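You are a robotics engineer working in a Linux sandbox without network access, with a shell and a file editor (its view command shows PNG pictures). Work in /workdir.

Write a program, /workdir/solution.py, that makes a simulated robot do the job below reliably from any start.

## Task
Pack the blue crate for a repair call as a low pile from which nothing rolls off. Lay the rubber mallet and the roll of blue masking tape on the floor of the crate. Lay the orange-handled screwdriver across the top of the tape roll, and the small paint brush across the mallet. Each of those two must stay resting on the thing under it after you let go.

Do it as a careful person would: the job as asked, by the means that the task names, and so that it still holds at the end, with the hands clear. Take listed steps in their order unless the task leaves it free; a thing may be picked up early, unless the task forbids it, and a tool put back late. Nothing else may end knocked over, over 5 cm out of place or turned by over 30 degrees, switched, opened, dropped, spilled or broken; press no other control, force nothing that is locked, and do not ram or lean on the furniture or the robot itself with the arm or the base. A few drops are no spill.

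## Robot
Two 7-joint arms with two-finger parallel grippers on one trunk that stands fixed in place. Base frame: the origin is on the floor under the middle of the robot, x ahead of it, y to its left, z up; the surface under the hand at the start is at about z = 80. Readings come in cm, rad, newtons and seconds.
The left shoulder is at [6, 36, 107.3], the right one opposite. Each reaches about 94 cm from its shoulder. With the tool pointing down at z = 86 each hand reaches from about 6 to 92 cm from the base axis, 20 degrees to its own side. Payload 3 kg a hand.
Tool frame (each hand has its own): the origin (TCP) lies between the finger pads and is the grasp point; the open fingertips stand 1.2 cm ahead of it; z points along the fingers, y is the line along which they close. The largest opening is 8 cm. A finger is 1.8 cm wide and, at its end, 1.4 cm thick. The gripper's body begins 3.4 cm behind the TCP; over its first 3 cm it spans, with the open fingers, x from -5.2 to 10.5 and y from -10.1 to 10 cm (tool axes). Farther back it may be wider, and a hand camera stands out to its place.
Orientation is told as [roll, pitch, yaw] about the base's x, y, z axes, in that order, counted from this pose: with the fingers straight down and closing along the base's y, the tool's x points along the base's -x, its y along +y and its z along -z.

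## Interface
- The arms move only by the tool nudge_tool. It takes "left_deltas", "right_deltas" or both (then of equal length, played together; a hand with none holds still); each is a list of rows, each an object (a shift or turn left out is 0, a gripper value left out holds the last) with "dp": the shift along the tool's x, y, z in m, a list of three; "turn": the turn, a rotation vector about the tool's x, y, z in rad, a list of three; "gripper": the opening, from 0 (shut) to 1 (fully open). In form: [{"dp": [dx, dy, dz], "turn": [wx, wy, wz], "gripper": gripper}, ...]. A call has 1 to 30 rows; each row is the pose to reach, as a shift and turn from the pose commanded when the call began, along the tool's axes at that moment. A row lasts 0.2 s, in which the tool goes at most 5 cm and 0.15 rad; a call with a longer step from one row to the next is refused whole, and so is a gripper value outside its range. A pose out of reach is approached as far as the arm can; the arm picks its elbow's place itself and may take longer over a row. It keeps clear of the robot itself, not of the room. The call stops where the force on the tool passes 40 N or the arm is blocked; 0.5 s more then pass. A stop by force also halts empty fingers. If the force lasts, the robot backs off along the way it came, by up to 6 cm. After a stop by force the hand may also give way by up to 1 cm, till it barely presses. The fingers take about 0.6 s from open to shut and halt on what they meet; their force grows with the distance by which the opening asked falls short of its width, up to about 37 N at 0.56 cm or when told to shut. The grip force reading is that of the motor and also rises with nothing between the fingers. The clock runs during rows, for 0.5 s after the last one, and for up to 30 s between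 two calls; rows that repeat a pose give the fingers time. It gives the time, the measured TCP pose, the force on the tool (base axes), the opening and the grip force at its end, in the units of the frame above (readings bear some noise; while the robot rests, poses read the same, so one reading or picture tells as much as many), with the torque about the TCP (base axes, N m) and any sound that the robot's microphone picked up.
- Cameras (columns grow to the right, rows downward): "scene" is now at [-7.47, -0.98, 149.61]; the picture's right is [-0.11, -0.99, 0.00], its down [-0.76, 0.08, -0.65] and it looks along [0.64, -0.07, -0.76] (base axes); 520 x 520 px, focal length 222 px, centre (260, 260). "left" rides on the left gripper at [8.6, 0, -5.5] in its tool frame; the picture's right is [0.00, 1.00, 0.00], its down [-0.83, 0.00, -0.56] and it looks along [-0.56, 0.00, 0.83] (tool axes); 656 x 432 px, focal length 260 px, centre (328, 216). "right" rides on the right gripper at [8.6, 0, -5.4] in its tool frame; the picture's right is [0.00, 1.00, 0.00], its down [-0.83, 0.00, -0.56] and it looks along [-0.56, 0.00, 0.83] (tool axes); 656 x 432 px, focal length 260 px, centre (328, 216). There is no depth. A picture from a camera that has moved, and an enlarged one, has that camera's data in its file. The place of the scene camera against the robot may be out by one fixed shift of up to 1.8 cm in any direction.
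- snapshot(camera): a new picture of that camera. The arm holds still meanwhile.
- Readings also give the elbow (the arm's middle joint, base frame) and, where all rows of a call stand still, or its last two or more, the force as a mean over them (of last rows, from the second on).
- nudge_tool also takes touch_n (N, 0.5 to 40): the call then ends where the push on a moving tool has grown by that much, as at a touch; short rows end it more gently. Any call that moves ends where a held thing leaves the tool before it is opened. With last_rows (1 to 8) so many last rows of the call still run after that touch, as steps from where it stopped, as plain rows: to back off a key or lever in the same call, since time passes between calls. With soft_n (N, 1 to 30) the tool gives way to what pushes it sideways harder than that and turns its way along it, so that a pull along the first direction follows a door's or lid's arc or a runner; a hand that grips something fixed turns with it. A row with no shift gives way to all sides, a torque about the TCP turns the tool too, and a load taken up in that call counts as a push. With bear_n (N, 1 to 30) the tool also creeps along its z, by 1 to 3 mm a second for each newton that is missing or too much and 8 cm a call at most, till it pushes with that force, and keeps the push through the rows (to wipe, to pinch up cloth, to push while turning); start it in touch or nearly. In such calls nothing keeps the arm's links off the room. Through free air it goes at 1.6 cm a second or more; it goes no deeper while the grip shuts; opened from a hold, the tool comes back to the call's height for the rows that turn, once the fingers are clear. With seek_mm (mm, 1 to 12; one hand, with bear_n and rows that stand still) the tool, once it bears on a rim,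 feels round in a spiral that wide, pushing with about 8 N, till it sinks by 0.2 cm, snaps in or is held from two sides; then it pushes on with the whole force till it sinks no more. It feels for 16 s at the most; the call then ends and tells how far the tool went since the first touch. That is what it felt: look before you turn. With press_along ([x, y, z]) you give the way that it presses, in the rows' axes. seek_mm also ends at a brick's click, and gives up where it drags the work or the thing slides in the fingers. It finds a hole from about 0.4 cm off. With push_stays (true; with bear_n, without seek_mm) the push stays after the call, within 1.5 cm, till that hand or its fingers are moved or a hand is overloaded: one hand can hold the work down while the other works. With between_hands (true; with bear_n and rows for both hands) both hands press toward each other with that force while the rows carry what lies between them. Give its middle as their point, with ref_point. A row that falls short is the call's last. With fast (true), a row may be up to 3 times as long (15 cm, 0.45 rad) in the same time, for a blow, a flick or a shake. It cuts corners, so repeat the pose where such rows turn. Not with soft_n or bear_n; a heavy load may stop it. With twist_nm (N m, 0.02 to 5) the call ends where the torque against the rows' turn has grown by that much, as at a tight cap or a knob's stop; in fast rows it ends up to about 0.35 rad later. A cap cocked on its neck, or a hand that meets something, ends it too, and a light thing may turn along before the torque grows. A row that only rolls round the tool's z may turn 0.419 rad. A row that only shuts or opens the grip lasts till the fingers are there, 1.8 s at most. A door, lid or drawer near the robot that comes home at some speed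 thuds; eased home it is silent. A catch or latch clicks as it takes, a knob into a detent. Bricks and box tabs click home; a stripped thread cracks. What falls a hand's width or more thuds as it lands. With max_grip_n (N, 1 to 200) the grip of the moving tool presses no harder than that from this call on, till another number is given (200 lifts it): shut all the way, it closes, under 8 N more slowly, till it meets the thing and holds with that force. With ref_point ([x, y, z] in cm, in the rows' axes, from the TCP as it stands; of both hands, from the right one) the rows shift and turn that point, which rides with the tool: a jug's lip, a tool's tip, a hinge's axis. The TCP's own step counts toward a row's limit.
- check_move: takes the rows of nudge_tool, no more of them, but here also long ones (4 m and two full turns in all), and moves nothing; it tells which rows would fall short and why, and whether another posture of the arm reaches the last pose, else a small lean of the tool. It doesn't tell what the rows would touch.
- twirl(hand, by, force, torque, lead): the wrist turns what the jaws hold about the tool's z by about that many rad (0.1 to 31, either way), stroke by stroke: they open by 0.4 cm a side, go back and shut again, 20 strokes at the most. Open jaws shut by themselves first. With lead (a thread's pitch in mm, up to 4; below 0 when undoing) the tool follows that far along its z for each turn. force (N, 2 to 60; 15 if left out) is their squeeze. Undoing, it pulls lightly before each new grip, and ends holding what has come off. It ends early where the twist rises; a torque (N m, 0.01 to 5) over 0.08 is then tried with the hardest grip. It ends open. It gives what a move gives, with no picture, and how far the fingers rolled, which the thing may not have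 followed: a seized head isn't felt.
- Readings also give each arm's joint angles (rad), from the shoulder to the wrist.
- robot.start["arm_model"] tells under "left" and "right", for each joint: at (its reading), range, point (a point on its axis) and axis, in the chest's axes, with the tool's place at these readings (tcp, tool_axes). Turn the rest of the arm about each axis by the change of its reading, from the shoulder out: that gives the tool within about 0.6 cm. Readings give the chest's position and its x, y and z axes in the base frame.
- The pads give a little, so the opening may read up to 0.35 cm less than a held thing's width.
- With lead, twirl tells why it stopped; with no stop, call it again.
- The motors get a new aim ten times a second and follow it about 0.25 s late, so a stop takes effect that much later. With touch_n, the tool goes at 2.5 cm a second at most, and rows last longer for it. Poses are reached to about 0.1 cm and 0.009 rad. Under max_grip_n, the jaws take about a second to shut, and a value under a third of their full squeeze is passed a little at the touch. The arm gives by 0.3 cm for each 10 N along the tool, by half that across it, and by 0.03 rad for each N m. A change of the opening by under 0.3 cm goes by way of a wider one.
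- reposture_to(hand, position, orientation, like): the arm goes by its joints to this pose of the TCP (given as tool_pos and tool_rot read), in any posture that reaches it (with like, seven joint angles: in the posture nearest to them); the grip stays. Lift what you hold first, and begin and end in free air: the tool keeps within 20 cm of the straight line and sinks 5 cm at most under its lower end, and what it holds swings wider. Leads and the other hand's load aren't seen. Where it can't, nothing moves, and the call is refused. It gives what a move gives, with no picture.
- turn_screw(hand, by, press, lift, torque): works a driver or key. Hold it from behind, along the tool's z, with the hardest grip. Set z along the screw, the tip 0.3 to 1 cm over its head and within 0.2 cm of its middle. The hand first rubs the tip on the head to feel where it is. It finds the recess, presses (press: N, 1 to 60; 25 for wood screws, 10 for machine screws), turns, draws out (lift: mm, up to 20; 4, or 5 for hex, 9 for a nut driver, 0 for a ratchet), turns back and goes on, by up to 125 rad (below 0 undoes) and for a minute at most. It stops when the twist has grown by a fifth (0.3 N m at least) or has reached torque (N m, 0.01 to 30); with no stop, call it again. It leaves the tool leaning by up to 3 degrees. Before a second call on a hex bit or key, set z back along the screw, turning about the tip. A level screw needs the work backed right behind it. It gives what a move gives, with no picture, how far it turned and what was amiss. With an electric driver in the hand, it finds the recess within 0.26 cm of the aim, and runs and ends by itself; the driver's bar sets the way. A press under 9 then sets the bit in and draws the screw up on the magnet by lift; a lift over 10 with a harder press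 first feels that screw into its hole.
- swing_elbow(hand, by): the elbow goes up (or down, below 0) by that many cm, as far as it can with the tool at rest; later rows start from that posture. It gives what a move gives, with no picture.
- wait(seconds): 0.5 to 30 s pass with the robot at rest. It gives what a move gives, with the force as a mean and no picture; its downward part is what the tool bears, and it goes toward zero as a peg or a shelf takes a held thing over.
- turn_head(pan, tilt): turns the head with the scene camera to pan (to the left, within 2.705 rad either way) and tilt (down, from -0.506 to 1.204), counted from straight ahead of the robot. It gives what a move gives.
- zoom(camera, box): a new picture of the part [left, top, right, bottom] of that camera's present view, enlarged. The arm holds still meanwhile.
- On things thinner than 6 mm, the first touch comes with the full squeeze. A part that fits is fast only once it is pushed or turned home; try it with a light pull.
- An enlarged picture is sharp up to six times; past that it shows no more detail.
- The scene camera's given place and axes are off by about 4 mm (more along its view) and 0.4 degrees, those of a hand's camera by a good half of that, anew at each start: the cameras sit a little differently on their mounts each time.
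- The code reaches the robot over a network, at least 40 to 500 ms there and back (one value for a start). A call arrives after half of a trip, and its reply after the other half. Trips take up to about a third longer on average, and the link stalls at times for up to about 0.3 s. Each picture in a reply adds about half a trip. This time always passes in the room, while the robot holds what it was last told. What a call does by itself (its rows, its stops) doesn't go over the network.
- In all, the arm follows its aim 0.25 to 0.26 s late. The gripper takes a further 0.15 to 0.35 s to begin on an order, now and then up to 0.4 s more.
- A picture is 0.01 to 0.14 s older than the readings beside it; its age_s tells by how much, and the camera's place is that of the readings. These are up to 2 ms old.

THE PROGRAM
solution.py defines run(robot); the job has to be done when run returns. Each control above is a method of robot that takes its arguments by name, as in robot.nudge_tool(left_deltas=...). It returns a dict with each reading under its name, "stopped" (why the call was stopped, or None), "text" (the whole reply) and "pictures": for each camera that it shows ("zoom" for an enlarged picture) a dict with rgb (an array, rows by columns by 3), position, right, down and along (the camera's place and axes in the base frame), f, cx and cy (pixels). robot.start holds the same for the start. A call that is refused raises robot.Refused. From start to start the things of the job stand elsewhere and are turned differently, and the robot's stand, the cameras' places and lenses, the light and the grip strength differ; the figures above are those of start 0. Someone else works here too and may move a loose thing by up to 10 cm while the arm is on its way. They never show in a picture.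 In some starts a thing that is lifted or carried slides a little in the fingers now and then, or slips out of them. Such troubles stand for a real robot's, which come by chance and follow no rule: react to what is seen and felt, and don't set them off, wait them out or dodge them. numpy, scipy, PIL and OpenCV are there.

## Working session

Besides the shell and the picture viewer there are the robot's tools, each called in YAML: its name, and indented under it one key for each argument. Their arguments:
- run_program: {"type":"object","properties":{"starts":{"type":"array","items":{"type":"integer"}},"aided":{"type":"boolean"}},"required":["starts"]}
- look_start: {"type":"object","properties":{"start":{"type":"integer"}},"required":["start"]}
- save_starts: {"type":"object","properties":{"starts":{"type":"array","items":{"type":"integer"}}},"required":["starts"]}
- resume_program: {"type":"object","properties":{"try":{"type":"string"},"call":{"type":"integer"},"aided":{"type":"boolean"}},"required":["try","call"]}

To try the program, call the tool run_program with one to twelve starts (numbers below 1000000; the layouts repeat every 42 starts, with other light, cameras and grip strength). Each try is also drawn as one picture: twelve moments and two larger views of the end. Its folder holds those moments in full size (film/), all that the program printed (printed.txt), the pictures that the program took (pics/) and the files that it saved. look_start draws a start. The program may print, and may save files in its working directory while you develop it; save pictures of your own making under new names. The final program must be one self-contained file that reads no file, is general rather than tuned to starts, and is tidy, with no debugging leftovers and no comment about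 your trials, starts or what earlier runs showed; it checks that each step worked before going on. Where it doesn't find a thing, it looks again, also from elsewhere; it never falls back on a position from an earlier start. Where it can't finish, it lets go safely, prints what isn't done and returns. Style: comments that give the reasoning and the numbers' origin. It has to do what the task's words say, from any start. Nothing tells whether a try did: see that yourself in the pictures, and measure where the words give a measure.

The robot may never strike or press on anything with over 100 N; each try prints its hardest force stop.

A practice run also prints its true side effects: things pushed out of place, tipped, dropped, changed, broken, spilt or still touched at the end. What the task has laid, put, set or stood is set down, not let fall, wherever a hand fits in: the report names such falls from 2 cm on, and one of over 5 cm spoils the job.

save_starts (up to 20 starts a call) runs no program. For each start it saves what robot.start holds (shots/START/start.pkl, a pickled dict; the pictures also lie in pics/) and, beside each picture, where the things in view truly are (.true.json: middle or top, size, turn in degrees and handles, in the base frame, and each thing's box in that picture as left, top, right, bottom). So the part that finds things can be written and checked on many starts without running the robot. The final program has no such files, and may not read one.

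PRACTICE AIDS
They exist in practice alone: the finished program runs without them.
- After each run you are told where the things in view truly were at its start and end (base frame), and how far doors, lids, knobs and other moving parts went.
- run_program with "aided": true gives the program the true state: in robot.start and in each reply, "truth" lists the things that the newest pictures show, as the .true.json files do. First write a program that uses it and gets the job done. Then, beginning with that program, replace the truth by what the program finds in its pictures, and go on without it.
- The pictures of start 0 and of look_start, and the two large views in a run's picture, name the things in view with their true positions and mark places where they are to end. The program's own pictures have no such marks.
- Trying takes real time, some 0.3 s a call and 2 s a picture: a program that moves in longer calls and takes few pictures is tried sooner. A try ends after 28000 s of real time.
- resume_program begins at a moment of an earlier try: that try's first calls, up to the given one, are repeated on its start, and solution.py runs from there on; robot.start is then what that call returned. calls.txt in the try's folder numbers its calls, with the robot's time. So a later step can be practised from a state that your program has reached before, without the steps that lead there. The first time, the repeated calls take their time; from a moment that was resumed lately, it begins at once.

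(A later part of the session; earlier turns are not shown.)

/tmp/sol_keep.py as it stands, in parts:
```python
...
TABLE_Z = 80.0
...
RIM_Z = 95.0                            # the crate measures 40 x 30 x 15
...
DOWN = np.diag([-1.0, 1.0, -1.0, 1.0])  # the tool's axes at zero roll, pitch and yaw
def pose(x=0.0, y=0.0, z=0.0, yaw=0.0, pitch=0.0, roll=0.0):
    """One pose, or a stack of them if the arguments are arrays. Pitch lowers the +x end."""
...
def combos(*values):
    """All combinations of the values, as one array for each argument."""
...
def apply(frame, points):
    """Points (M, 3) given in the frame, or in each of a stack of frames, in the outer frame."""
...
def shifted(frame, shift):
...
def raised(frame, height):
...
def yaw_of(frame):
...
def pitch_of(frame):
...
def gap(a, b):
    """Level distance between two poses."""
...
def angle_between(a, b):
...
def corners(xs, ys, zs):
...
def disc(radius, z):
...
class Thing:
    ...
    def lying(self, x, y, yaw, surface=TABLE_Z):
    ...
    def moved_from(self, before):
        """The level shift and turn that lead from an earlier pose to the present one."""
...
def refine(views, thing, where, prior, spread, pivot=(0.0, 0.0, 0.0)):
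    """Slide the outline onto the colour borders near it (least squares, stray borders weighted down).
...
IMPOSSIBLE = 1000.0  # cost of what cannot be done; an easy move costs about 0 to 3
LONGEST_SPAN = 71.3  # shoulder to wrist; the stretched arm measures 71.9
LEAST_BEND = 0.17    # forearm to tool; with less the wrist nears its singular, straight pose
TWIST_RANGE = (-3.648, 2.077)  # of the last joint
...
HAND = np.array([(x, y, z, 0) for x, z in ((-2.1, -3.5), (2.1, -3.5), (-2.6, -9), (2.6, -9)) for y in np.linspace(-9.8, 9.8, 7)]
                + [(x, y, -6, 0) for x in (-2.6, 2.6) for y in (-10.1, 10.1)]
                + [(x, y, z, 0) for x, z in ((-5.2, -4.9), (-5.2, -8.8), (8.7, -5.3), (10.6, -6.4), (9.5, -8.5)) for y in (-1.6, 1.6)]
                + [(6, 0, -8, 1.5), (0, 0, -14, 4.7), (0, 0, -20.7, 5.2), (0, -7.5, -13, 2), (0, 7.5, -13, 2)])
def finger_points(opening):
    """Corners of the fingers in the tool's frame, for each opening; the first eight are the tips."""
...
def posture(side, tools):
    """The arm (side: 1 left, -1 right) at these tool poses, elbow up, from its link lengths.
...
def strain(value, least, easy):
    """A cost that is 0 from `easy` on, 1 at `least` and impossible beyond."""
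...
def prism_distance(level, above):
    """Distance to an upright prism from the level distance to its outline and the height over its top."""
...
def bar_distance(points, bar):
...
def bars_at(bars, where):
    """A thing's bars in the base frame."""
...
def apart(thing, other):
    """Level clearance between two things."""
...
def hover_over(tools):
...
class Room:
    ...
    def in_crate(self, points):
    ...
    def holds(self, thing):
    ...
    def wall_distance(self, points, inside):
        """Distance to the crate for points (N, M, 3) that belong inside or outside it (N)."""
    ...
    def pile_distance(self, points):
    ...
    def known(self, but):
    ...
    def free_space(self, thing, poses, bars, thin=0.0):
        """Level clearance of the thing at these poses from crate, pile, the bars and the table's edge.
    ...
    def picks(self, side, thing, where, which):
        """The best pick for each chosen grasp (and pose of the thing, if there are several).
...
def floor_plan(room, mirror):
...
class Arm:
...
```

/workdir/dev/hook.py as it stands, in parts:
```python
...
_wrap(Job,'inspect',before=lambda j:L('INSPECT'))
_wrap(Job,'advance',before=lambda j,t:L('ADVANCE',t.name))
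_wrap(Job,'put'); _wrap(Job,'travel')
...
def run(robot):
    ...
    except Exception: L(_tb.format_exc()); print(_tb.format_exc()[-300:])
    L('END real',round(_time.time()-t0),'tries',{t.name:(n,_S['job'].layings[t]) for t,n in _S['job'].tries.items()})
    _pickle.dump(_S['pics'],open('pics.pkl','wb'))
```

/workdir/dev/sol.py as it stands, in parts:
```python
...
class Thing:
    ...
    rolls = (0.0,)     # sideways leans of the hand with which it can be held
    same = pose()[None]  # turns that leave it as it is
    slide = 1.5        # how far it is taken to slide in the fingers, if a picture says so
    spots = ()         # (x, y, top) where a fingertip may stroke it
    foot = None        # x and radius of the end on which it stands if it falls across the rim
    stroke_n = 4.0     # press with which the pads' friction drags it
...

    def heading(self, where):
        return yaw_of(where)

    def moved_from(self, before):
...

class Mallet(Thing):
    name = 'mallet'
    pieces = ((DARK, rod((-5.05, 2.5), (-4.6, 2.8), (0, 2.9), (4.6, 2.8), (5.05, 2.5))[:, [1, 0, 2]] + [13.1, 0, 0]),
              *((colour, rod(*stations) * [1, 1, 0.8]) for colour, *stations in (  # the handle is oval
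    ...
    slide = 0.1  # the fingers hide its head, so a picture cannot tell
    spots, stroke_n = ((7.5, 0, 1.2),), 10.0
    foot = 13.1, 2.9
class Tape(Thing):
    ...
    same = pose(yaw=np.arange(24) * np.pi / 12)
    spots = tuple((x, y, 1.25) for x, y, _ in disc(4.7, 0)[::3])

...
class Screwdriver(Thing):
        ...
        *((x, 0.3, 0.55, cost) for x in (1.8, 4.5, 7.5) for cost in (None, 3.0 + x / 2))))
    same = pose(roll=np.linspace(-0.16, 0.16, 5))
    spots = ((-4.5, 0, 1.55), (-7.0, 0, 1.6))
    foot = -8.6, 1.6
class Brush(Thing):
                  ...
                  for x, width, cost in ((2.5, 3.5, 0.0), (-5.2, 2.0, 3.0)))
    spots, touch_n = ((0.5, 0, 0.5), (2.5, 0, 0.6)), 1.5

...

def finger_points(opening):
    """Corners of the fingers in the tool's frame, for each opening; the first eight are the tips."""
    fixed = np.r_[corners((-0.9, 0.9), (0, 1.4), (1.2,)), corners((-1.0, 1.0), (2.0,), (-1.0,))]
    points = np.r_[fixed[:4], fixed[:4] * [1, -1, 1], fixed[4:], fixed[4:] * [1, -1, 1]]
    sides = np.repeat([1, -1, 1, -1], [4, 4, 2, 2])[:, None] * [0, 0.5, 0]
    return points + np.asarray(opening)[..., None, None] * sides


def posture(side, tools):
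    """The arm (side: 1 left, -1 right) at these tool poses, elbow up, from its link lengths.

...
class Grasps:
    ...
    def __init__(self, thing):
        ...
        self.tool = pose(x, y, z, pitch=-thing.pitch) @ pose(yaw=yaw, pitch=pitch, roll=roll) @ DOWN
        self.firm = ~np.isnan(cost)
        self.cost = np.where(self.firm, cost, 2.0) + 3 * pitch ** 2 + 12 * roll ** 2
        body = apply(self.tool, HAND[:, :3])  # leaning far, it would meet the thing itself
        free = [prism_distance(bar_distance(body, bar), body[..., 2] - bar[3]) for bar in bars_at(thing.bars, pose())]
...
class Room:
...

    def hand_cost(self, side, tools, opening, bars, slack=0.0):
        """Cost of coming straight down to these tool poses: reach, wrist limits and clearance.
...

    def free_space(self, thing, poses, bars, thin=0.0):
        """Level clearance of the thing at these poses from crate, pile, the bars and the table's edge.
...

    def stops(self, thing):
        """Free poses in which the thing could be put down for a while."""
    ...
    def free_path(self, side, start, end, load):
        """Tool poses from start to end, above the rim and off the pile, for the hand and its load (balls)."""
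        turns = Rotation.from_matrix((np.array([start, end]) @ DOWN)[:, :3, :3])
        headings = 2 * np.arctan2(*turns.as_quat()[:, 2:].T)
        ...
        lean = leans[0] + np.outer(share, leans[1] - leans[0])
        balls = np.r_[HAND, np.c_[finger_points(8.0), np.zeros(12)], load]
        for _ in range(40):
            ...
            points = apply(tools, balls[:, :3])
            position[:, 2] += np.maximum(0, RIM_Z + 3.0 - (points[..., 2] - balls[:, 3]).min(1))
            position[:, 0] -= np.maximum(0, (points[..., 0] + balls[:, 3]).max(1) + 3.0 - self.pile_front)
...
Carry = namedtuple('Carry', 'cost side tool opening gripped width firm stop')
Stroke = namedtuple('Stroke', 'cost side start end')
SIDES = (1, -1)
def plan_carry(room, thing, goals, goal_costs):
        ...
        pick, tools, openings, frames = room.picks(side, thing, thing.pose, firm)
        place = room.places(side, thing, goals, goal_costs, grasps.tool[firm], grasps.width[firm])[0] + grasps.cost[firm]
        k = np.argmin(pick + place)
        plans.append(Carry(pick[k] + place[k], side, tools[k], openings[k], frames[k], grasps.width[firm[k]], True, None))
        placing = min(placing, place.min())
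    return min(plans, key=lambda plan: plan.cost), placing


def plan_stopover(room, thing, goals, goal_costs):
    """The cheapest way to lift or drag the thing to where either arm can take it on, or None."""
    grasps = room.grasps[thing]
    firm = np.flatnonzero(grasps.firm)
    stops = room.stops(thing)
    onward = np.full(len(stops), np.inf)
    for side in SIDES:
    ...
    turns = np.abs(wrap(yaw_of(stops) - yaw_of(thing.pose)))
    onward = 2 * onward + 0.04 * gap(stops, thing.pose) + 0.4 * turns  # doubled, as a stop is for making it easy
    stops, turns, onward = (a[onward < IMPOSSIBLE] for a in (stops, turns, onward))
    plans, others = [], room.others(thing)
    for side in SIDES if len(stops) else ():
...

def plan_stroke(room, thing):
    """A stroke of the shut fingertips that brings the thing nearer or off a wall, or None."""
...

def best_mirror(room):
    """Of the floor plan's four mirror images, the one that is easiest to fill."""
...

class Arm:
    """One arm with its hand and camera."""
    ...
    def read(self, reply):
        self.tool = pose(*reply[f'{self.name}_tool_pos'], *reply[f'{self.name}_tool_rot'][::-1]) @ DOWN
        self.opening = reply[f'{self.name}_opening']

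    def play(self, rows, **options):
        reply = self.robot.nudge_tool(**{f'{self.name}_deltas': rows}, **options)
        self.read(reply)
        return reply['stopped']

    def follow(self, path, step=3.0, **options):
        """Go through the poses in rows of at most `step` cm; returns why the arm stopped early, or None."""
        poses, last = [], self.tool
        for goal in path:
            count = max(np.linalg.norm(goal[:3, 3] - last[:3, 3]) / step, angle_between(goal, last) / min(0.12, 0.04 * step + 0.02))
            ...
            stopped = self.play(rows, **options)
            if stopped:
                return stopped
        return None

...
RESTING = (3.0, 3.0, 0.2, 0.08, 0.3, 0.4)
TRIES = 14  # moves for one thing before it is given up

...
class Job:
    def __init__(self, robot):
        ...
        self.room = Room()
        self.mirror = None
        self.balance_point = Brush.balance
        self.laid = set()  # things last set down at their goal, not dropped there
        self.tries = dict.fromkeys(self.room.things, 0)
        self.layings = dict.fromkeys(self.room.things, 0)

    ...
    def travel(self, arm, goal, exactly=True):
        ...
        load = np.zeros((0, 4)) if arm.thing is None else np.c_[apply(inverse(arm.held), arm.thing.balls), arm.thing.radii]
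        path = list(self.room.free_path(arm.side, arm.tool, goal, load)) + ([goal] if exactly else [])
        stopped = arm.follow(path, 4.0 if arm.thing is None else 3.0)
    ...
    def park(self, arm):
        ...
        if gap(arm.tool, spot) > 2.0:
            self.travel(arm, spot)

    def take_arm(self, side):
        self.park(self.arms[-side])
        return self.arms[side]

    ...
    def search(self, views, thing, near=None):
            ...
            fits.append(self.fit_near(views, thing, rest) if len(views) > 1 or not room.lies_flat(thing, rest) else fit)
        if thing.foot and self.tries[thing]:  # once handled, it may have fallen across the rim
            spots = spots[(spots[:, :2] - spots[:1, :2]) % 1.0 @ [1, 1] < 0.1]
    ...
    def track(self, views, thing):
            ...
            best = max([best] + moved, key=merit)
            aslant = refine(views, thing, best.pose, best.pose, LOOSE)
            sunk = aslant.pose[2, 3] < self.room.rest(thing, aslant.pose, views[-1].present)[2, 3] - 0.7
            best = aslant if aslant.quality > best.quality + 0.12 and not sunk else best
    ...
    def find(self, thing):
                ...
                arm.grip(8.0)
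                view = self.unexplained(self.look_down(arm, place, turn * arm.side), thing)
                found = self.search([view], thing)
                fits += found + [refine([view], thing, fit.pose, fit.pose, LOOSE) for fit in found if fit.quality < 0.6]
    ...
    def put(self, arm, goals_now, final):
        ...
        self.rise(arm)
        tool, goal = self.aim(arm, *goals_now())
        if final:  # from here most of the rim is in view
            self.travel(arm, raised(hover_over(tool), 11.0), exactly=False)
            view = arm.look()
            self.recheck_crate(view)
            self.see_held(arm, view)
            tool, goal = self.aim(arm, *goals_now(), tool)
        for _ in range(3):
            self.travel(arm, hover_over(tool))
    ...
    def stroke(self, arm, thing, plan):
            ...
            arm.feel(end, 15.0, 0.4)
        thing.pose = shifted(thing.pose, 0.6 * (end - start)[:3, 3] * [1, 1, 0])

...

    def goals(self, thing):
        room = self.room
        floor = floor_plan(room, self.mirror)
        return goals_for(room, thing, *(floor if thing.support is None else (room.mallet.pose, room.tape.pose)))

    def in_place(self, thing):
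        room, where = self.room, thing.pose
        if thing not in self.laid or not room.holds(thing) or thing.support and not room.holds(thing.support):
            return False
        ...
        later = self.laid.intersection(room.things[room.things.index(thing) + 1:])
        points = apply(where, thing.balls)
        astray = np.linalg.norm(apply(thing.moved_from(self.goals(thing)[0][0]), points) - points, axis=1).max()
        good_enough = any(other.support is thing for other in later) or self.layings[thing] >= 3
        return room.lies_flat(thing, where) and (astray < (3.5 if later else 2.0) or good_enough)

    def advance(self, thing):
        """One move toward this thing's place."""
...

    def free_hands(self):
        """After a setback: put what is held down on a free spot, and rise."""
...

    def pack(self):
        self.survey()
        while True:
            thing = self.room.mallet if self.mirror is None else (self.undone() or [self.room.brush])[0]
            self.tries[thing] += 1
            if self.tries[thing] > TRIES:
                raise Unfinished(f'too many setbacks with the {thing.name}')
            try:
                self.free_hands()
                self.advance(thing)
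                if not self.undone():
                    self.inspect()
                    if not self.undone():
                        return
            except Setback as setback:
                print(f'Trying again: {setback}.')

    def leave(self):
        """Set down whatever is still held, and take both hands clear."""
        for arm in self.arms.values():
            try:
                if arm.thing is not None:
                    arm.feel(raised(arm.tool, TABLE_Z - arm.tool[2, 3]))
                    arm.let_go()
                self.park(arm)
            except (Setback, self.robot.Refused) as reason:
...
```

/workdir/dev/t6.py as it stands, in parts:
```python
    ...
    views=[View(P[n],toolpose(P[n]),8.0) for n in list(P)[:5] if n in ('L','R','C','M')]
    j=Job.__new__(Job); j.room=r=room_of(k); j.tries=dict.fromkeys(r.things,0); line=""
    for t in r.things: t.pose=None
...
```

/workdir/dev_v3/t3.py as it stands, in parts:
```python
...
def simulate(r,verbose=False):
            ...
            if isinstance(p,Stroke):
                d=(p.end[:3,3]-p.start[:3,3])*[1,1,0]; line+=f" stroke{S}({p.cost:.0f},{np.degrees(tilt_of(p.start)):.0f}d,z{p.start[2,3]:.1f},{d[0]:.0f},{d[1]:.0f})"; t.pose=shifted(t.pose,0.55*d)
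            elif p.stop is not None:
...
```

```bash
cd /workdir/dev && python - <<'E'
from ed import *
# ---------------- shapes
sub(g,"""    spots = ()         # (x, y, top) where a fingertip may stroke it
""","""    spots = ()         # (x, y, top, half width) where a fingertip may stroke it
    rub = 0.0, 4.0     # x of the middle of its friction on the table, and how widely that is spread
""")
sub(g,"spots, stroke_n = ((7.5, 0, 1.2),), 10.0","spots = (7.5, 0, 1.0, 1.2), (0, 0, 1.0, 1.2), (-9, 0, 1.2, 1.5), (-13.5, 0, 1.3, 1.6)\n    rub, stroke_n = (8.6, 7.0), 10.0")
sub(g,"spots = tuple((x, y, 1.25) for x, y, _ in disc(4.7, 0)[::3])","spots = tuple((x, y, 1.25, 0.9) for x, y, _ in disc(4.7, 0)[::3])")
sub(g,"spots = ((-4.5, 0, 1.55), (-7.0, 0, 1.6))","spots = (-4.5, 0, 1.55, 1.6), (-7.0, 0, 1.6, 1.7), (3.5, 0, 0.3, 0.3), (7.0, 0, 0.3, 0.3)\n    rub = -5.0, 4.0")
sub(g,"spots, touch_n = ((0.5, 0, 0.5), (2.5, 0, 0.6)), 1.5","spots = (0.5, 0, 0.5, 1.6), (2.5, 0, 0.6, 1.7), (-5.2, 0, 0.45, 1.0), (5.5, 0, 0.5, 1.8)\n    touch_n = 1.5")
# ---------------- planner
between(p,"def finger_points(opening):","def posture(",'''def finger_points(opening):
    """Points in the tool's frame, for each opening: the eight corners of the fingertips, four of the
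    knuckles, and three on the way along which the fingers shut."""
    tip, knuckle = corners((-0.9, 0.9), (0, 1.4), (1.2,)), corners((-1.0, 1.0), (2.0,), (-1.0,))
    points = np.r_[tip, tip * [1, -1, 1], knuckle, knuckle * [1, -1, 1], [(0, 0, 1.2)] * 3]
    sides = np.repeat([1, -1, 1, -1, 0.5, 0, -0.5], [4, 4, 2, 2, 1, 1, 1])[:, None] * [0, 0.5, 0]
    return points + np.asarray(opening)[..., None, None] * sides


''')
between(p,"    def hand_cost(self","    def free_space(",'''    def clearance(self, side, tools, opening, bars):
        """How near forearm, hand and fingers come to crate, pile, table and the bars, at each tool pose."""
        balls, radii = posture(side, tools)[3:]
        body = np.concatenate([balls, apply(tools, HAND[:, :3])], -2)
        points = np.concatenate([body, apply(tools, finger_points(opening))], -2)
        free = np.minimum(self.wall_distance(points, self.in_crate(tools[:, :3, 3])), self.pile_distance(points))
        for bar in bars:  # loose things are seen from close by and give way, so they may come nearer
            free = np.minimum(free, prism_distance(bar_distance(points, bar), points[..., 2] - bar[3]) + 0.4)
        of_body, of_fingers = np.split(free, [body.shape[1]], axis=1)
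        of_body = np.minimum(of_body, body[..., 2] - self.surface(tools)[:, None]) - np.r_[radii, HAND[:, 3]]
        return np.minimum(of_body.min(1), of_fingers.min(1))

    def hand_cost(self, side, tools, opening, bars, slack=0.0):
        """Cost of coming straight down to these tool poses: reach, wrist limits and clearance.

        With a slack of 1 the limits keep almost no margin for error.
        """
        span, bend, twist = (np.array(pair) for pair in zip(posture(side, tools)[:3], posture(side, hover_over(tools))[:3]))
        twist_left = np.minimum(twist.min(0) - TWIST_RANGE[0], TWIST_RANGE[1] - twist.max(0))
        cost = (strain(-span.max(0), -LONGEST_SPAN - 0.45 * slack, -69.0)
                + strain(bend.min(0), LEAST_BEND - 0.05 * slack, 0.45)
                + strain(twist_left, 0.2 - 0.1 * slack, 0.6))
        for failure in self.failures:  # so that the next try differs
            cost += 2.0 * (gap(tools, failure) < 1.5) * (1 + (angle_between(tools, failure) < 0.2))
        some = cost < IMPOSSIBLE  # clearance is dear to compute
        free = self.clearance(side, tools[some], np.broadcast_to(opening, some.shape)[some], bars)
        cost[some] += 3 * strain(free, 0.8 - 0.6 * slack, 2.5)
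        return cost

''')
between(p,"    def stops(self, thing):","        turns = Rotation.from_matrix((np.array([start, end])",'''    def stops(self, thing, avoiding=None):
        """Free poses in which the thing could be put down for a while; if it is to make way for
        another, on the table and a hand's width from that."""
        spots = self.spots(4.0, 3.0)
        index, turn = combos(np.arange(len(spots)), np.arange(1 if thing is self.tape else 12) * np.pi / 6)
        x, y, z = spots[index].T
        stops = thing.lying(x, y, yaw_of(thing.pose) + turn, z)
        bars = [(a, b, radius + 8.0 * (other is avoiding), top)
                for other in self.known(but=thing) for a, b, radius, top in bars_at(other.bars, other.pose)]
        return stops[(self.free_space(thing, stops, bars) > 2.5) & ((z == TABLE_Z) | (avoiding is None))]

    def ceiling(self, held):
        """The highest point on the table, but for the pile. A mallet that leans on the crate stands up to z = 108."""
        tops = [bar[3] for other in self.known(but=held) for bar in bars_at(other.bars, other.pose)]
        return max(tops + [108.0 if self.mallet.pose is None else RIM_Z])

    def free_path(self, side, start, end, load, ceiling):
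        """Tool poses from start to end, above the ceiling and off the pile, for the hand and its load (balls)."""
''')
sub(p,"balls = np.r_[HAND, np.c_[finger_points(8.0), np.zeros(12)], load]","balls = np.r_[HAND, np.pad(finger_points(8.0), ((0, 0), (0, 1))), load]")
sub(p,"np.maximum(0, RIM_Z + 3.0 - (points","np.maximum(0, ceiling + 3.0 - (points")
sub(p,"""Stroke = namedtuple('Stroke', 'cost side start end')""","""Stroke = namedtuple('Stroke', 'cost side start end result')""")
sub(p,'''def plan_stopover(room, thing, goals, goal_costs):
    """The cheapest way to lift or drag the thing to where either arm can take it on, or None."""''','''def plan_stopover(room, thing, goals, goal_costs, stops, inside_cost=0.0):
    """The cheapest way to lift or drag the thing to a stop from which either arm can take it on, or None."""''')
sub(p,"""    stops = room.stops(thing)
    onward = np.full""","""    onward = np.full""")
sub(p,"""        place = room.places(side, thing, goals, goal_costs, grasps.tool[firm], grasps.width[firm])[0] + grasps.cost[firm]
        for k in np.argsort(place)[:3]:
            if place[k] < IMPOSSIBLE and len(stops):
                onward = np.minimum(onward, place[k] + room.picks(side, thing, stops, np.full(len(stops), firm[k]))[0])
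""","""        place = room.places(side, thing, goals, goal_costs, grasps.tool[firm], grasps.width[firm])[0]
        place = np.minimum(place, 12.0) + grasps.cost[firm]  # what blocks the goal now may be gone by then
        for k in np.argsort(place)[:3] if len(stops) else ():
            onward = np.minimum(onward, place[k] + room.picks(side, thing, stops, np.full(len(stops), firm[k]))[0])
""")
sub(p,"""    onward = 2 * onward + 0.04 * gap(stops, thing.pose) + 0.4 * turns  # doubled, as a stop is for making it easy
""","""    onward = 2 * onward + 0.04 * gap(stops, thing.pose) + 0.4 * turns  # doubled, as a stop is for making it easy
    onward += inside_cost * (room.surface(stops) > TABLE_Z)
""")
between(p,"def plan_stroke(room, thing):","def best_mirror",'''def awkwardness(room, side, thing, poses):
    """By how many cm the best plain grasp lacks reach or room, for each pose of the thing."""
    grasps = room.grasps[thing]
    plain = (thing.same[::3, None] if thing is room.tape else np.eye(4)) @ grasps.tool[grasps.plain]
    tools = poses[:, None] @ plain.reshape(-1, 4, 4)
    width, cost = (np.resize(a[grasps.plain], tools.shape[:2]).ravel() for a in (grasps.width, grasps.cost))
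    free = room.clearance(side, tools.reshape(-1, 4, 4), width + 2.6, room.others(thing))
    lack = np.maximum(0, posture(side, hover_over(tools))[0].ravel() - 68.0) + np.maximum(0, 2.0 - free) + 0.5 * cost
    return lack.reshape(len(poses), -1).min(1)


def pushed(thing, where, spots, shifts, spread):
    """The poses through which the thing goes as each of these spots of it is pushed by its shift.

    It yields by sliding and turning, in the shares that the spread of its friction sets.
    """
    way = [np.tile(where, (len(spots), 1, 1))]
    for _ in range(4):
        middle = apply(way[-1], [(thing.rub[0], 0, 0)])[:, 0]
        lever = (apply(way[-1], spots[:, None])[:, 0] - middle) * [1, 1, 0]
        turn = np.cross(lever, shifts / 4) / (spread ** 2 + (lever ** 2).sum(1))[:, None]
        way.append(pose(*(middle + shifts / 4 - np.cross(turn, lever)).T, turn[:, 2]) @ pose(*-middle.T) @ way[-1])
    return np.stack(way, 1)


def stroking_hands():
    """Poses of the shut hand at the start and end of a stroke, lowest point at the origin, and their costs.

    It may lean any way, and straighten up as it goes.
    """
    yaw, toward, lean, ease = combos(np.arange(16) * np.pi / 8, np.arange(16) * np.pi / 8, np.linspace(0, 0.84, 8), (1.0, 0.7))
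    hands = [pose(yaw=toward, pitch=-angle) @ pose(yaw=yaw - toward) @ DOWN for angle in (lean, lean * ease)]
    for hand in hands:
        tip = np.c_[np.clip(-hand[:, 2, :2] / 0.2, -1, 1) * [0.9, 1.4], np.full(len(hand), 1.2)]
        hand[:, :3, 3] = -np.einsum('nij,nj->ni', hand[:, :3, :3], tip)
    return *hands, 2 * lean ** 2 + (1 - ease)


def plan_stroke(room, thing):
    """The cheapest stroke of the shut fingertips that brings the thing nearer or off a wall, or None.

    Set on the table behind the thing they rake it along surely; on top of it they need friction.
    """
    side = 1 if thing.pose[1, 3] > 0 else -1
    index, turn, length, on_top = combos(np.arange(len(thing.spots)), np.arange(16) * np.pi / 8, (3.8, 7.0), (False, True))
    x, y, top, half = np.array(thing.spots)[index].T
    across = np.abs(np.sin(turn)) if thing is not room.tape else (x * np.cos(turn) + y * np.sin(turn) > 4.6) * 1.0
    spread = np.full(len(index), thing.rub[1])
    fit = (across > 0.67) | on_top & (thing is not room.tape)
    if thing is room.screwdriver:  # its rubber sticks to the table: from the top it only rolls, onto its next flat
        fit &= ~on_top | (across > 0.99) & (length < 4.0) & (half > 1.0)
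        spread[on_top] = np.inf
    surface, bearing = room.surface(thing.pose), yaw_of(thing.pose) + turn
    direction = np.c_[np.cos(bearing), np.sin(bearing), 0 * bearing]
    flat = thing.lying(*thing.pose[:2, 3], yaw_of(thing.pose), surface)
    ways = pushed(thing, flat, np.c_[x, y, top], direction * length[:, None], spread)
    others = room.others(thing)
    free = [k for k in np.flatnonzero(fit) if is_free(room, thing, ways[k], others, thin=0.5)]
    lack = awkwardness(room, side, thing, np.r_[ways[free, -1], thing.pose[None]])
    prices = 0.7 * lack[:-1] + (on_top * (3.0 - across))[free]
    starts, ends, hand_costs = stroking_hands()
    best = Stroke(IMPOSSIBLE, *[None] * 4)
    for price, after, k in sorted(zip(prices, lack, free)):
        if price >= best.cost or after > lack[-1] - 0.4:
            continue
        behind = 0.2 + 0.7 * across[k] if on_top[k] else (half[k] + 1.9) / across[k]
        spot = apply(thing.pose, [(x[k], y[k], 0)])[0] - behind * direction[k]
        spot[2] = spot[2] + top[k] - 0.3 if on_top[k] else surface + 0.4
        tools = shifted(starts, spot), shifted(ends, spot + (length[k] + behind / 2) * direction[k])
        cost = price + hand_costs + room.hand_cost(side, tools[0], 0.0, others + bars_at(thing.bars[:thing.bulky], thing.pose), 0.8)
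        some = np.argsort(cost)[:300]
        cost = cost[some] + room.hand_cost(side, tools[1][some], 0.0, others, 0.8)
        if cost.min() < best.cost:
            best = Stroke(cost.min(), side, *(tool[some[cost.argmin()]] for tool in tools), ways[k, -1])
    return best if best.cost < IMPOSSIBLE else None


def plan_move(room, thing, goals, goal_costs, ready=True):
    """The next move for this thing, or None: the plain carry if it is easy, else the cheapest of all ways.

    Unless the pile is ready for it, it is only taken out of the crate.
    """
    best = plan_carry(room, thing, goals, goal_costs)[0] if ready else None
    planners = ((lambda: plan_stopover(room, thing, goals, goal_costs, room.stops(thing), 0.0 if ready else 10.0), 3.0),
                (lambda: plan_stroke(room, thing), 10.0))
    for planner, surcharge in planners:  # for the further moves that must follow
        if cost_of(best) > max(9.0, surcharge + 3.0):
            plan = planner()
            if cost_of(plan) + surcharge < cost_of(best):
                best = plan._replace(cost=plan.cost + surcharge)
    return best if cost_of(best) < IMPOSSIBLE else None


def cost_of(plan):
    return IMPOSSIBLE if plan is None else min(plan.cost, IMPOSSIBLE)


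def blocker(room, thing, plan, replan):
    """The nearest neighbour, if the thing would be much easier to get at without its neighbours."""
    near = {other: other.pose for other in room.known(but=thing) if apart(thing, other) < 12.0}
    if cost_of(plan) < 20.0 or not near:
        return None
    nearest = min(near, key=lambda other: apart(thing, other))
    for other in near:
        other.pose = None
    unhindered = cost_of(replan())
    for other, where in near.items():
        other.pose = where
    return nearest if unhindered + 12.0 < cost_of(plan) else None


''')
sub(p,"""        self.firm = ~np.isnan(cost)
""","""        self.firm = ~np.isnan(cost)
        self.plain = np.isin(np.round(np.abs(pitch), 2), (0.0, 0.36)) & (roll == 0)
""")
# ---------------- job
sub(j,"""        self.opening = reply[f'{self.name}_opening']
""","""        self.opening = reply[f'{self.name}_opening']
        self.reply = reply

    def crooked(self):
        \"\"\"Over many moves the elbow drifts sideways (joint 3), until the shoulder runs into its stop.\"\"\"
        return abs(self.reply[f'{self.name}_joint angles'][2]) > 0.6

    def straighten(self):
        position, orientation = (self.reply[f'{self.name}_tool_{part}'] for part in ('pos', 'rot'))
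        self.read(self.robot.reposture_to(hand=self.name, position=position, orientation=orientation, like=ELBOW_UP))
""")
sub(j,"class Arm:","ELBOW_UP = [0.0, 0.0, 0.0, 2.0, 0.0, 1.0, 0.0]  # joint angles\n\n\nclass Arm:")
sub(j,"""self.room.free_path(arm.side, arm.tool, goal, load))""","""self.room.free_path(arm.side, arm.tool, goal, load, self.room.ceiling(arm.thing)))""")
sub(j,"""        if stopped:
            raise Setback(f'the {arm.name} arm was stopped on its way')
""","""        if stopped or exactly and np.linalg.norm(goal[:3, 3] - arm.tool[:3, 3]) > 2.5:
            raise self.failure(goal, f'the {arm.name} arm did not get where it was sent')
""")
sub(j,"""            self.travel(arm, spot)

    def take_arm(self, side):
        self.park(self.arms[-side])
""","""            self.travel(arm, spot, exactly=False)
        if arm.crooked():
            arm.straighten()

    def take_arm(self, side):
        self.park(self.arms[-side])
        if self.arms[side].crooked():
            self.park(self.arms[side])
""")
sub(j,"""            aslant = refine(views, thing, best.pose, best.pose, LOOSE)
""","""            aslant = max((refine(views, thing, guess, guess, LOOSE) for guess in thing.tipped(best.pose)), key=merit)
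""")
sub(g,"""    def heading(self, where):
        return yaw_of(where)
""","""    def tipped(self, where):
        \"\"\"The pose, and the same rolled up against something to either side, its lowest point staying.\"\"\"
        poses = where @ pose(roll=self.tips)
        lowest = apply(poses, np.concatenate([piece for _, piece in self.pieces]))[..., 2].min(1)
        return shifted(poses, np.outer(lowest[0] - lowest, (0, 0, 1)))

    def heading(self, where):
        return yaw_of(where)
""")
sub(g,"    same = pose()[None]","    tips = (0.0, -0.5, 0.5, -1.0, 1.0)  # rolls at which it may come to lie against something\n    same = pose()[None]")
sub(g,"    same = pose(roll=np.linspace(-0.16, 0.16, 5))","    tips, same = (0.0,), pose(roll=np.linspace(-0.16, 0.16, 5))")
sub(j,"""                view = self.unexplained(self.look_down(arm, place, turn * arm.side), thing)
""","""                view = self.look_down(arm, place, turn * arm.side)
                if place is places[0]:
                    self.recheck_crate(view)
                view = self.unexplained(view, thing)
""")
sub(j,"""        tool, goal = self.aim(arm, *goals_now())
        if final:  # from here most of the rim is in view
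            self.travel(arm, raised(hover_over(tool), 11.0), exactly=False)
            view = arm.look()
            self.recheck_crate(view)
            self.see_held(arm, view)
            tool, goal = self.aim(arm, *goals_now(), tool)
""","""        self.see_held(arm, arm.look())  # it must not hang lower than reckoned as it crosses the rim
        tool, goal = self.aim(arm, *goals_now())
""")
sub(j,"thing.pose = shifted(thing.pose, 0.6 * (end - start)[:3, 3] * [1, 1, 0])","thing.pose = change @ plan.result")
between(j,"    def goals(self, thing):","    def in_place",'''    def goals(self, thing):
        """Mallet and tape go where the floor plan says, the others onto them as they lie."""
        bases = self.room.mallet, self.room.tape
        floor = [base.pose if thing.support and base in self.laid and base.pose is not None else planned
                 for base, planned in zip(bases, floor_plan(self.room, self.mirror))]
        return goals_for(self.room, thing, *floor)

''')
between(j,"    def advance(self, thing):","    def free_hands",'''    def next_move(self):
        """The thing to move next, and how: the first that is not in place, but before it any that lies
        astray in the crate, and before that whatever blocks it."""
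        room, undone = self.room, self.undone()
        thing = ([thing for thing in undone if room.holds(thing)] or undone[:1])[-1]
        goals = self.goals(thing)

        def plan():
            return plan_move(room, thing, *goals, ready=thing is undone[0])

        move = plan()
        other = blocker(room, thing, move, plan)
        if other is not None:
            other = next((load for load in self.laid if load.support is other and load is not thing), other)
            aside = plan_stopover(room, other, *self.goals(other), room.stops(other, avoiding=thing))
            if cost_of(aside) < IMPOSSIBLE:
                return other, aside
        if move is None:
            thing.pose = None  # it may lie otherwise than it seemed
            raise Setback(f'the {thing.name} lies where neither hand can get at it')
        return thing, move

    def advance(self):
        """Make one move toward the finished pile, and see what came of it."""
        thing, plan = self.next_move()
        arm, before = self.take_arm(plan.side), thing.pose
        self.handled.add(thing)
        if isinstance(plan, Stroke):
            self.stroke(arm, thing, plan)
        else:
            self.pick(arm, thing, plan)
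            if plan.stop is None:
                self.put(arm, lambda: self.goals(thing), final=True)
                self.laid.add(thing)
                self.layings[thing] += 1
            elif plan.firm:
                self.put(arm, lambda: (plan.stop[None], np.zeros(1)), final=False)
            else:
                self.drag(arm, plan.stop)
        self.look_back(arm, thing)
        if isinstance(plan, Stroke) and thing.pose is not None and thing.astray(before) < 1.0:
            raise self.failure(plan.start, f'the {thing.name} did not follow the stroke')
        if thing is self.room.brush and thing in self.laid and thing.pose is not None and abs(pitch_of(thing.pose)) > 0.3:
            self.balance_point += 0.2 * np.sign(pitch_of(thing.pose))  # next time, the shaft goes toward the end that sank

''')
sub(g,"""

class Mallet(Thing):""","""
    def astray(self, where):
        \"\"\"The farthest that any part of it lies from where this pose would have it.\"\"\"
        points = apply(where, self.balls)
        return np.linalg.norm(apply(self.moved_from(where), points) - points, axis=1).max()


class Mallet(Thing):""")
sub(j,"""        points = apply(where, thing.balls)
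        astray = np.linalg.norm(apply(thing.moved_from(self.goals(thing)[0][0]), points) - points, axis=1).max()
""","""        astray = thing.astray(self.goals(thing)[0][0])
""")
between(j,"    def pack(self):","    def leave(self)",'''    def pack(self):
        self.survey()
        room, failures = self.room, 0
        for _ in range(MOST_MOVES):
            try:
                self.free_hands()
                if len(room.failures) > failures:  # the crate may no longer stand where it was seen
                    failures = len(room.failures)
                    self.recheck_crate(self.look_down(self.take_arm(self.side), room.crate))
                for thing in room.things:
                    if thing.pose is None:
                        self.find(thing)
                if not self.layings[room.mallet]:
                    self.mirror = best_mirror(room)
                if self.undone():
                    self.advance()
                if not self.undone():
                    self.inspect()
                    if not self.undone():
                        return
            except Setback as setback:
                print(f'Trying again: {setback}.')
        raise Unfinished('too many setbacks')

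''')
sub(j,"TRIES = 14  # moves for one thing before it is given up","MOST_MOVES = 40  # four will do if nothing goes wrong")
sub(j,"        self.tries = dict.fromkeys(self.room.things, 0)\n","        self.handled = set()\n")
sub(j,"if thing.foot and self.tries[thing]:","if thing.foot and thing in self.handled:")
sub(j,"        self.mirror = None\n","        self.side = -1  # of the arm at work\n        self.mirror = None\n")
sub(j,"""        self.park(self.arms[-side])
        if""","""        self.side = side
        self.park(self.arms[-side])
        if""")
sub('hook.py',"_wrap(Job,'advance',before=lambda j,t:L('ADVANCE',t.name))","_wrap(Job,'advance',before=lambda j:L('ADVANCE',[a.reply[a.name+'_joint angles'][0:3:2] for a in j.arms.values()]))\n_wrap(Job,'next_move')\n_wrap(Arm,'straighten',before=lambda a:L('STRAIGHTEN',a.name,a.reply[a.name+'_joint angles']),after=lambda r,a:L('  ->',a.reply[a.name+'_joint angles']))")
sub('hook.py',"'tries',{t.name:(n,_S['job'].layings[t]) for t,n in _S['job'].tries.items()})","'layings',{t.name:n for t,n in _S['job'].layings.items()})")
sub('t3.py',"t.pose=shifted(t.pose,0.55*d)","t.pose=p.result")
sub('t6.py',"j.tries=dict.fromkeys(r.things,0)","j.handled=set()")
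E
bash build.sh dev/hook.py; time python t3.py
```

```text
0 (-1, 1) | mal liftL(15,15d*->58,-8,60) R(1,0d) | tap L(0,0d) | scr R(5,28d) | bru strokeR(11,28d,z82.1,5,-8) R(3,0d) 4.6
1 (1, 1) | mal liftL(6,7d->66,16,153) R(1,7d) | tap L(1,7d) | scr R(1,14d) | bru R(1,7d) 2.0
2 (-1, -1) | mal L(2,7d) | tap L(0,0d) | scr R(0,5d) | bru R(1,0d) 2.1
3 (1, 1) | mal L(2,15d) | tap L(0,0d) | scr R(2,8d) | bru R(1,0d) 2.2
4 (-1, -1) | mal liftL(5,7d->70,12,-180) R(1,7d) | tap L(1,7d) | scr R(3,9d) | bru R(1,0d) 1.9
5 (-1, 1) | mal L(2,14d) | tap L(1,7d) | scr strokeR(18,28d,z84.4,-4,-2) R(3,9d) | bru R(1,0d) 3.6
6 (-1, 1) | mal R(2,7d) | tap L(1,0d) | scr NONE | bru R(1,0d) 3.0
7 (-1, -1) | mal R(2,7d) | tap R(4,7d*) | scr R(2,8d) | bru R(1,0d) 1.4
8 (1, 1) | mal R(2,0d) | tap L(0,0d) | scr dragR(6,7d->70,-48,-21) R(0,0d) | bru R(1,0d) 3.2
9 (-1, -1) | mal liftL(6,7d->70,12,-67) R(1,7d) | tap R(0,7d) | scr strokeR(11,21d,z81.8,-2,-5) liftR(12,21d->66,8,166) R(0,5d) | bru R(1,0d) 5.6
10 (1, -1) | mal R(2,10d) | tap L(4,21d) | scr R(9,9d*) | bru R(1,0d) 3.2
11 (-1, -1) | mal L(1,7d) | tap L(0,0d) | scr R(1,8d) | bru R(1,0d) 1.8
12 (-1, -1) | mal L(4,22d) | tap L(1,7d) | scr R(0,0d) | bru R(1,0d) 1.7
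13 (-1, -1) | mal L(1,15d) | tap L(0,0d) | scr strokeR(24,41d,z84.9,-4,-1) strokeR(16,28d,z84.7,-4,-1) R(4,5d) | bru R(1,0d) 6.1
14 (1, 1) | mal liftL(7,0d->59,12,86) R(1,7d) | tap liftL(6,21d->63,20,10) R(0,7d) | scr strokeR(12,34d,z82.2,-1,-5) R(3,14d) | bru R(1,0d) 3.3
15 (-1, 1) | mal R(1,0d) | tap L(1,7d) | scr R(1,8d) | bru R(1,0d) 2.3
16 (1, -1) | mal R(5,0d*) | tap L(1,7d) | scr R(7,9d*) | bru R(1,0d) 1.8
17 (-1, -1) | mal liftL(9,15d->67,20,-122) R(2,7d) | tap L(1,7d) | scr dragR(10,14d->79,-40,-146) R(1,8d) | bru R(1,0d) 3.1
18 (1, 1) | mal L(1,7d) | tap L(3,28d) | scr R(3,14d) | bru R(3,0d) 1.9
19 (1, 1) | mal L(3,19d) | tap L(0,0d) | scr dragR(8,7d->66,-44,-135) R(0,8d) | bru R(1,0d) 3.2
real	0m58.505s
user	0m57.430s
sys	0m1.203s
```

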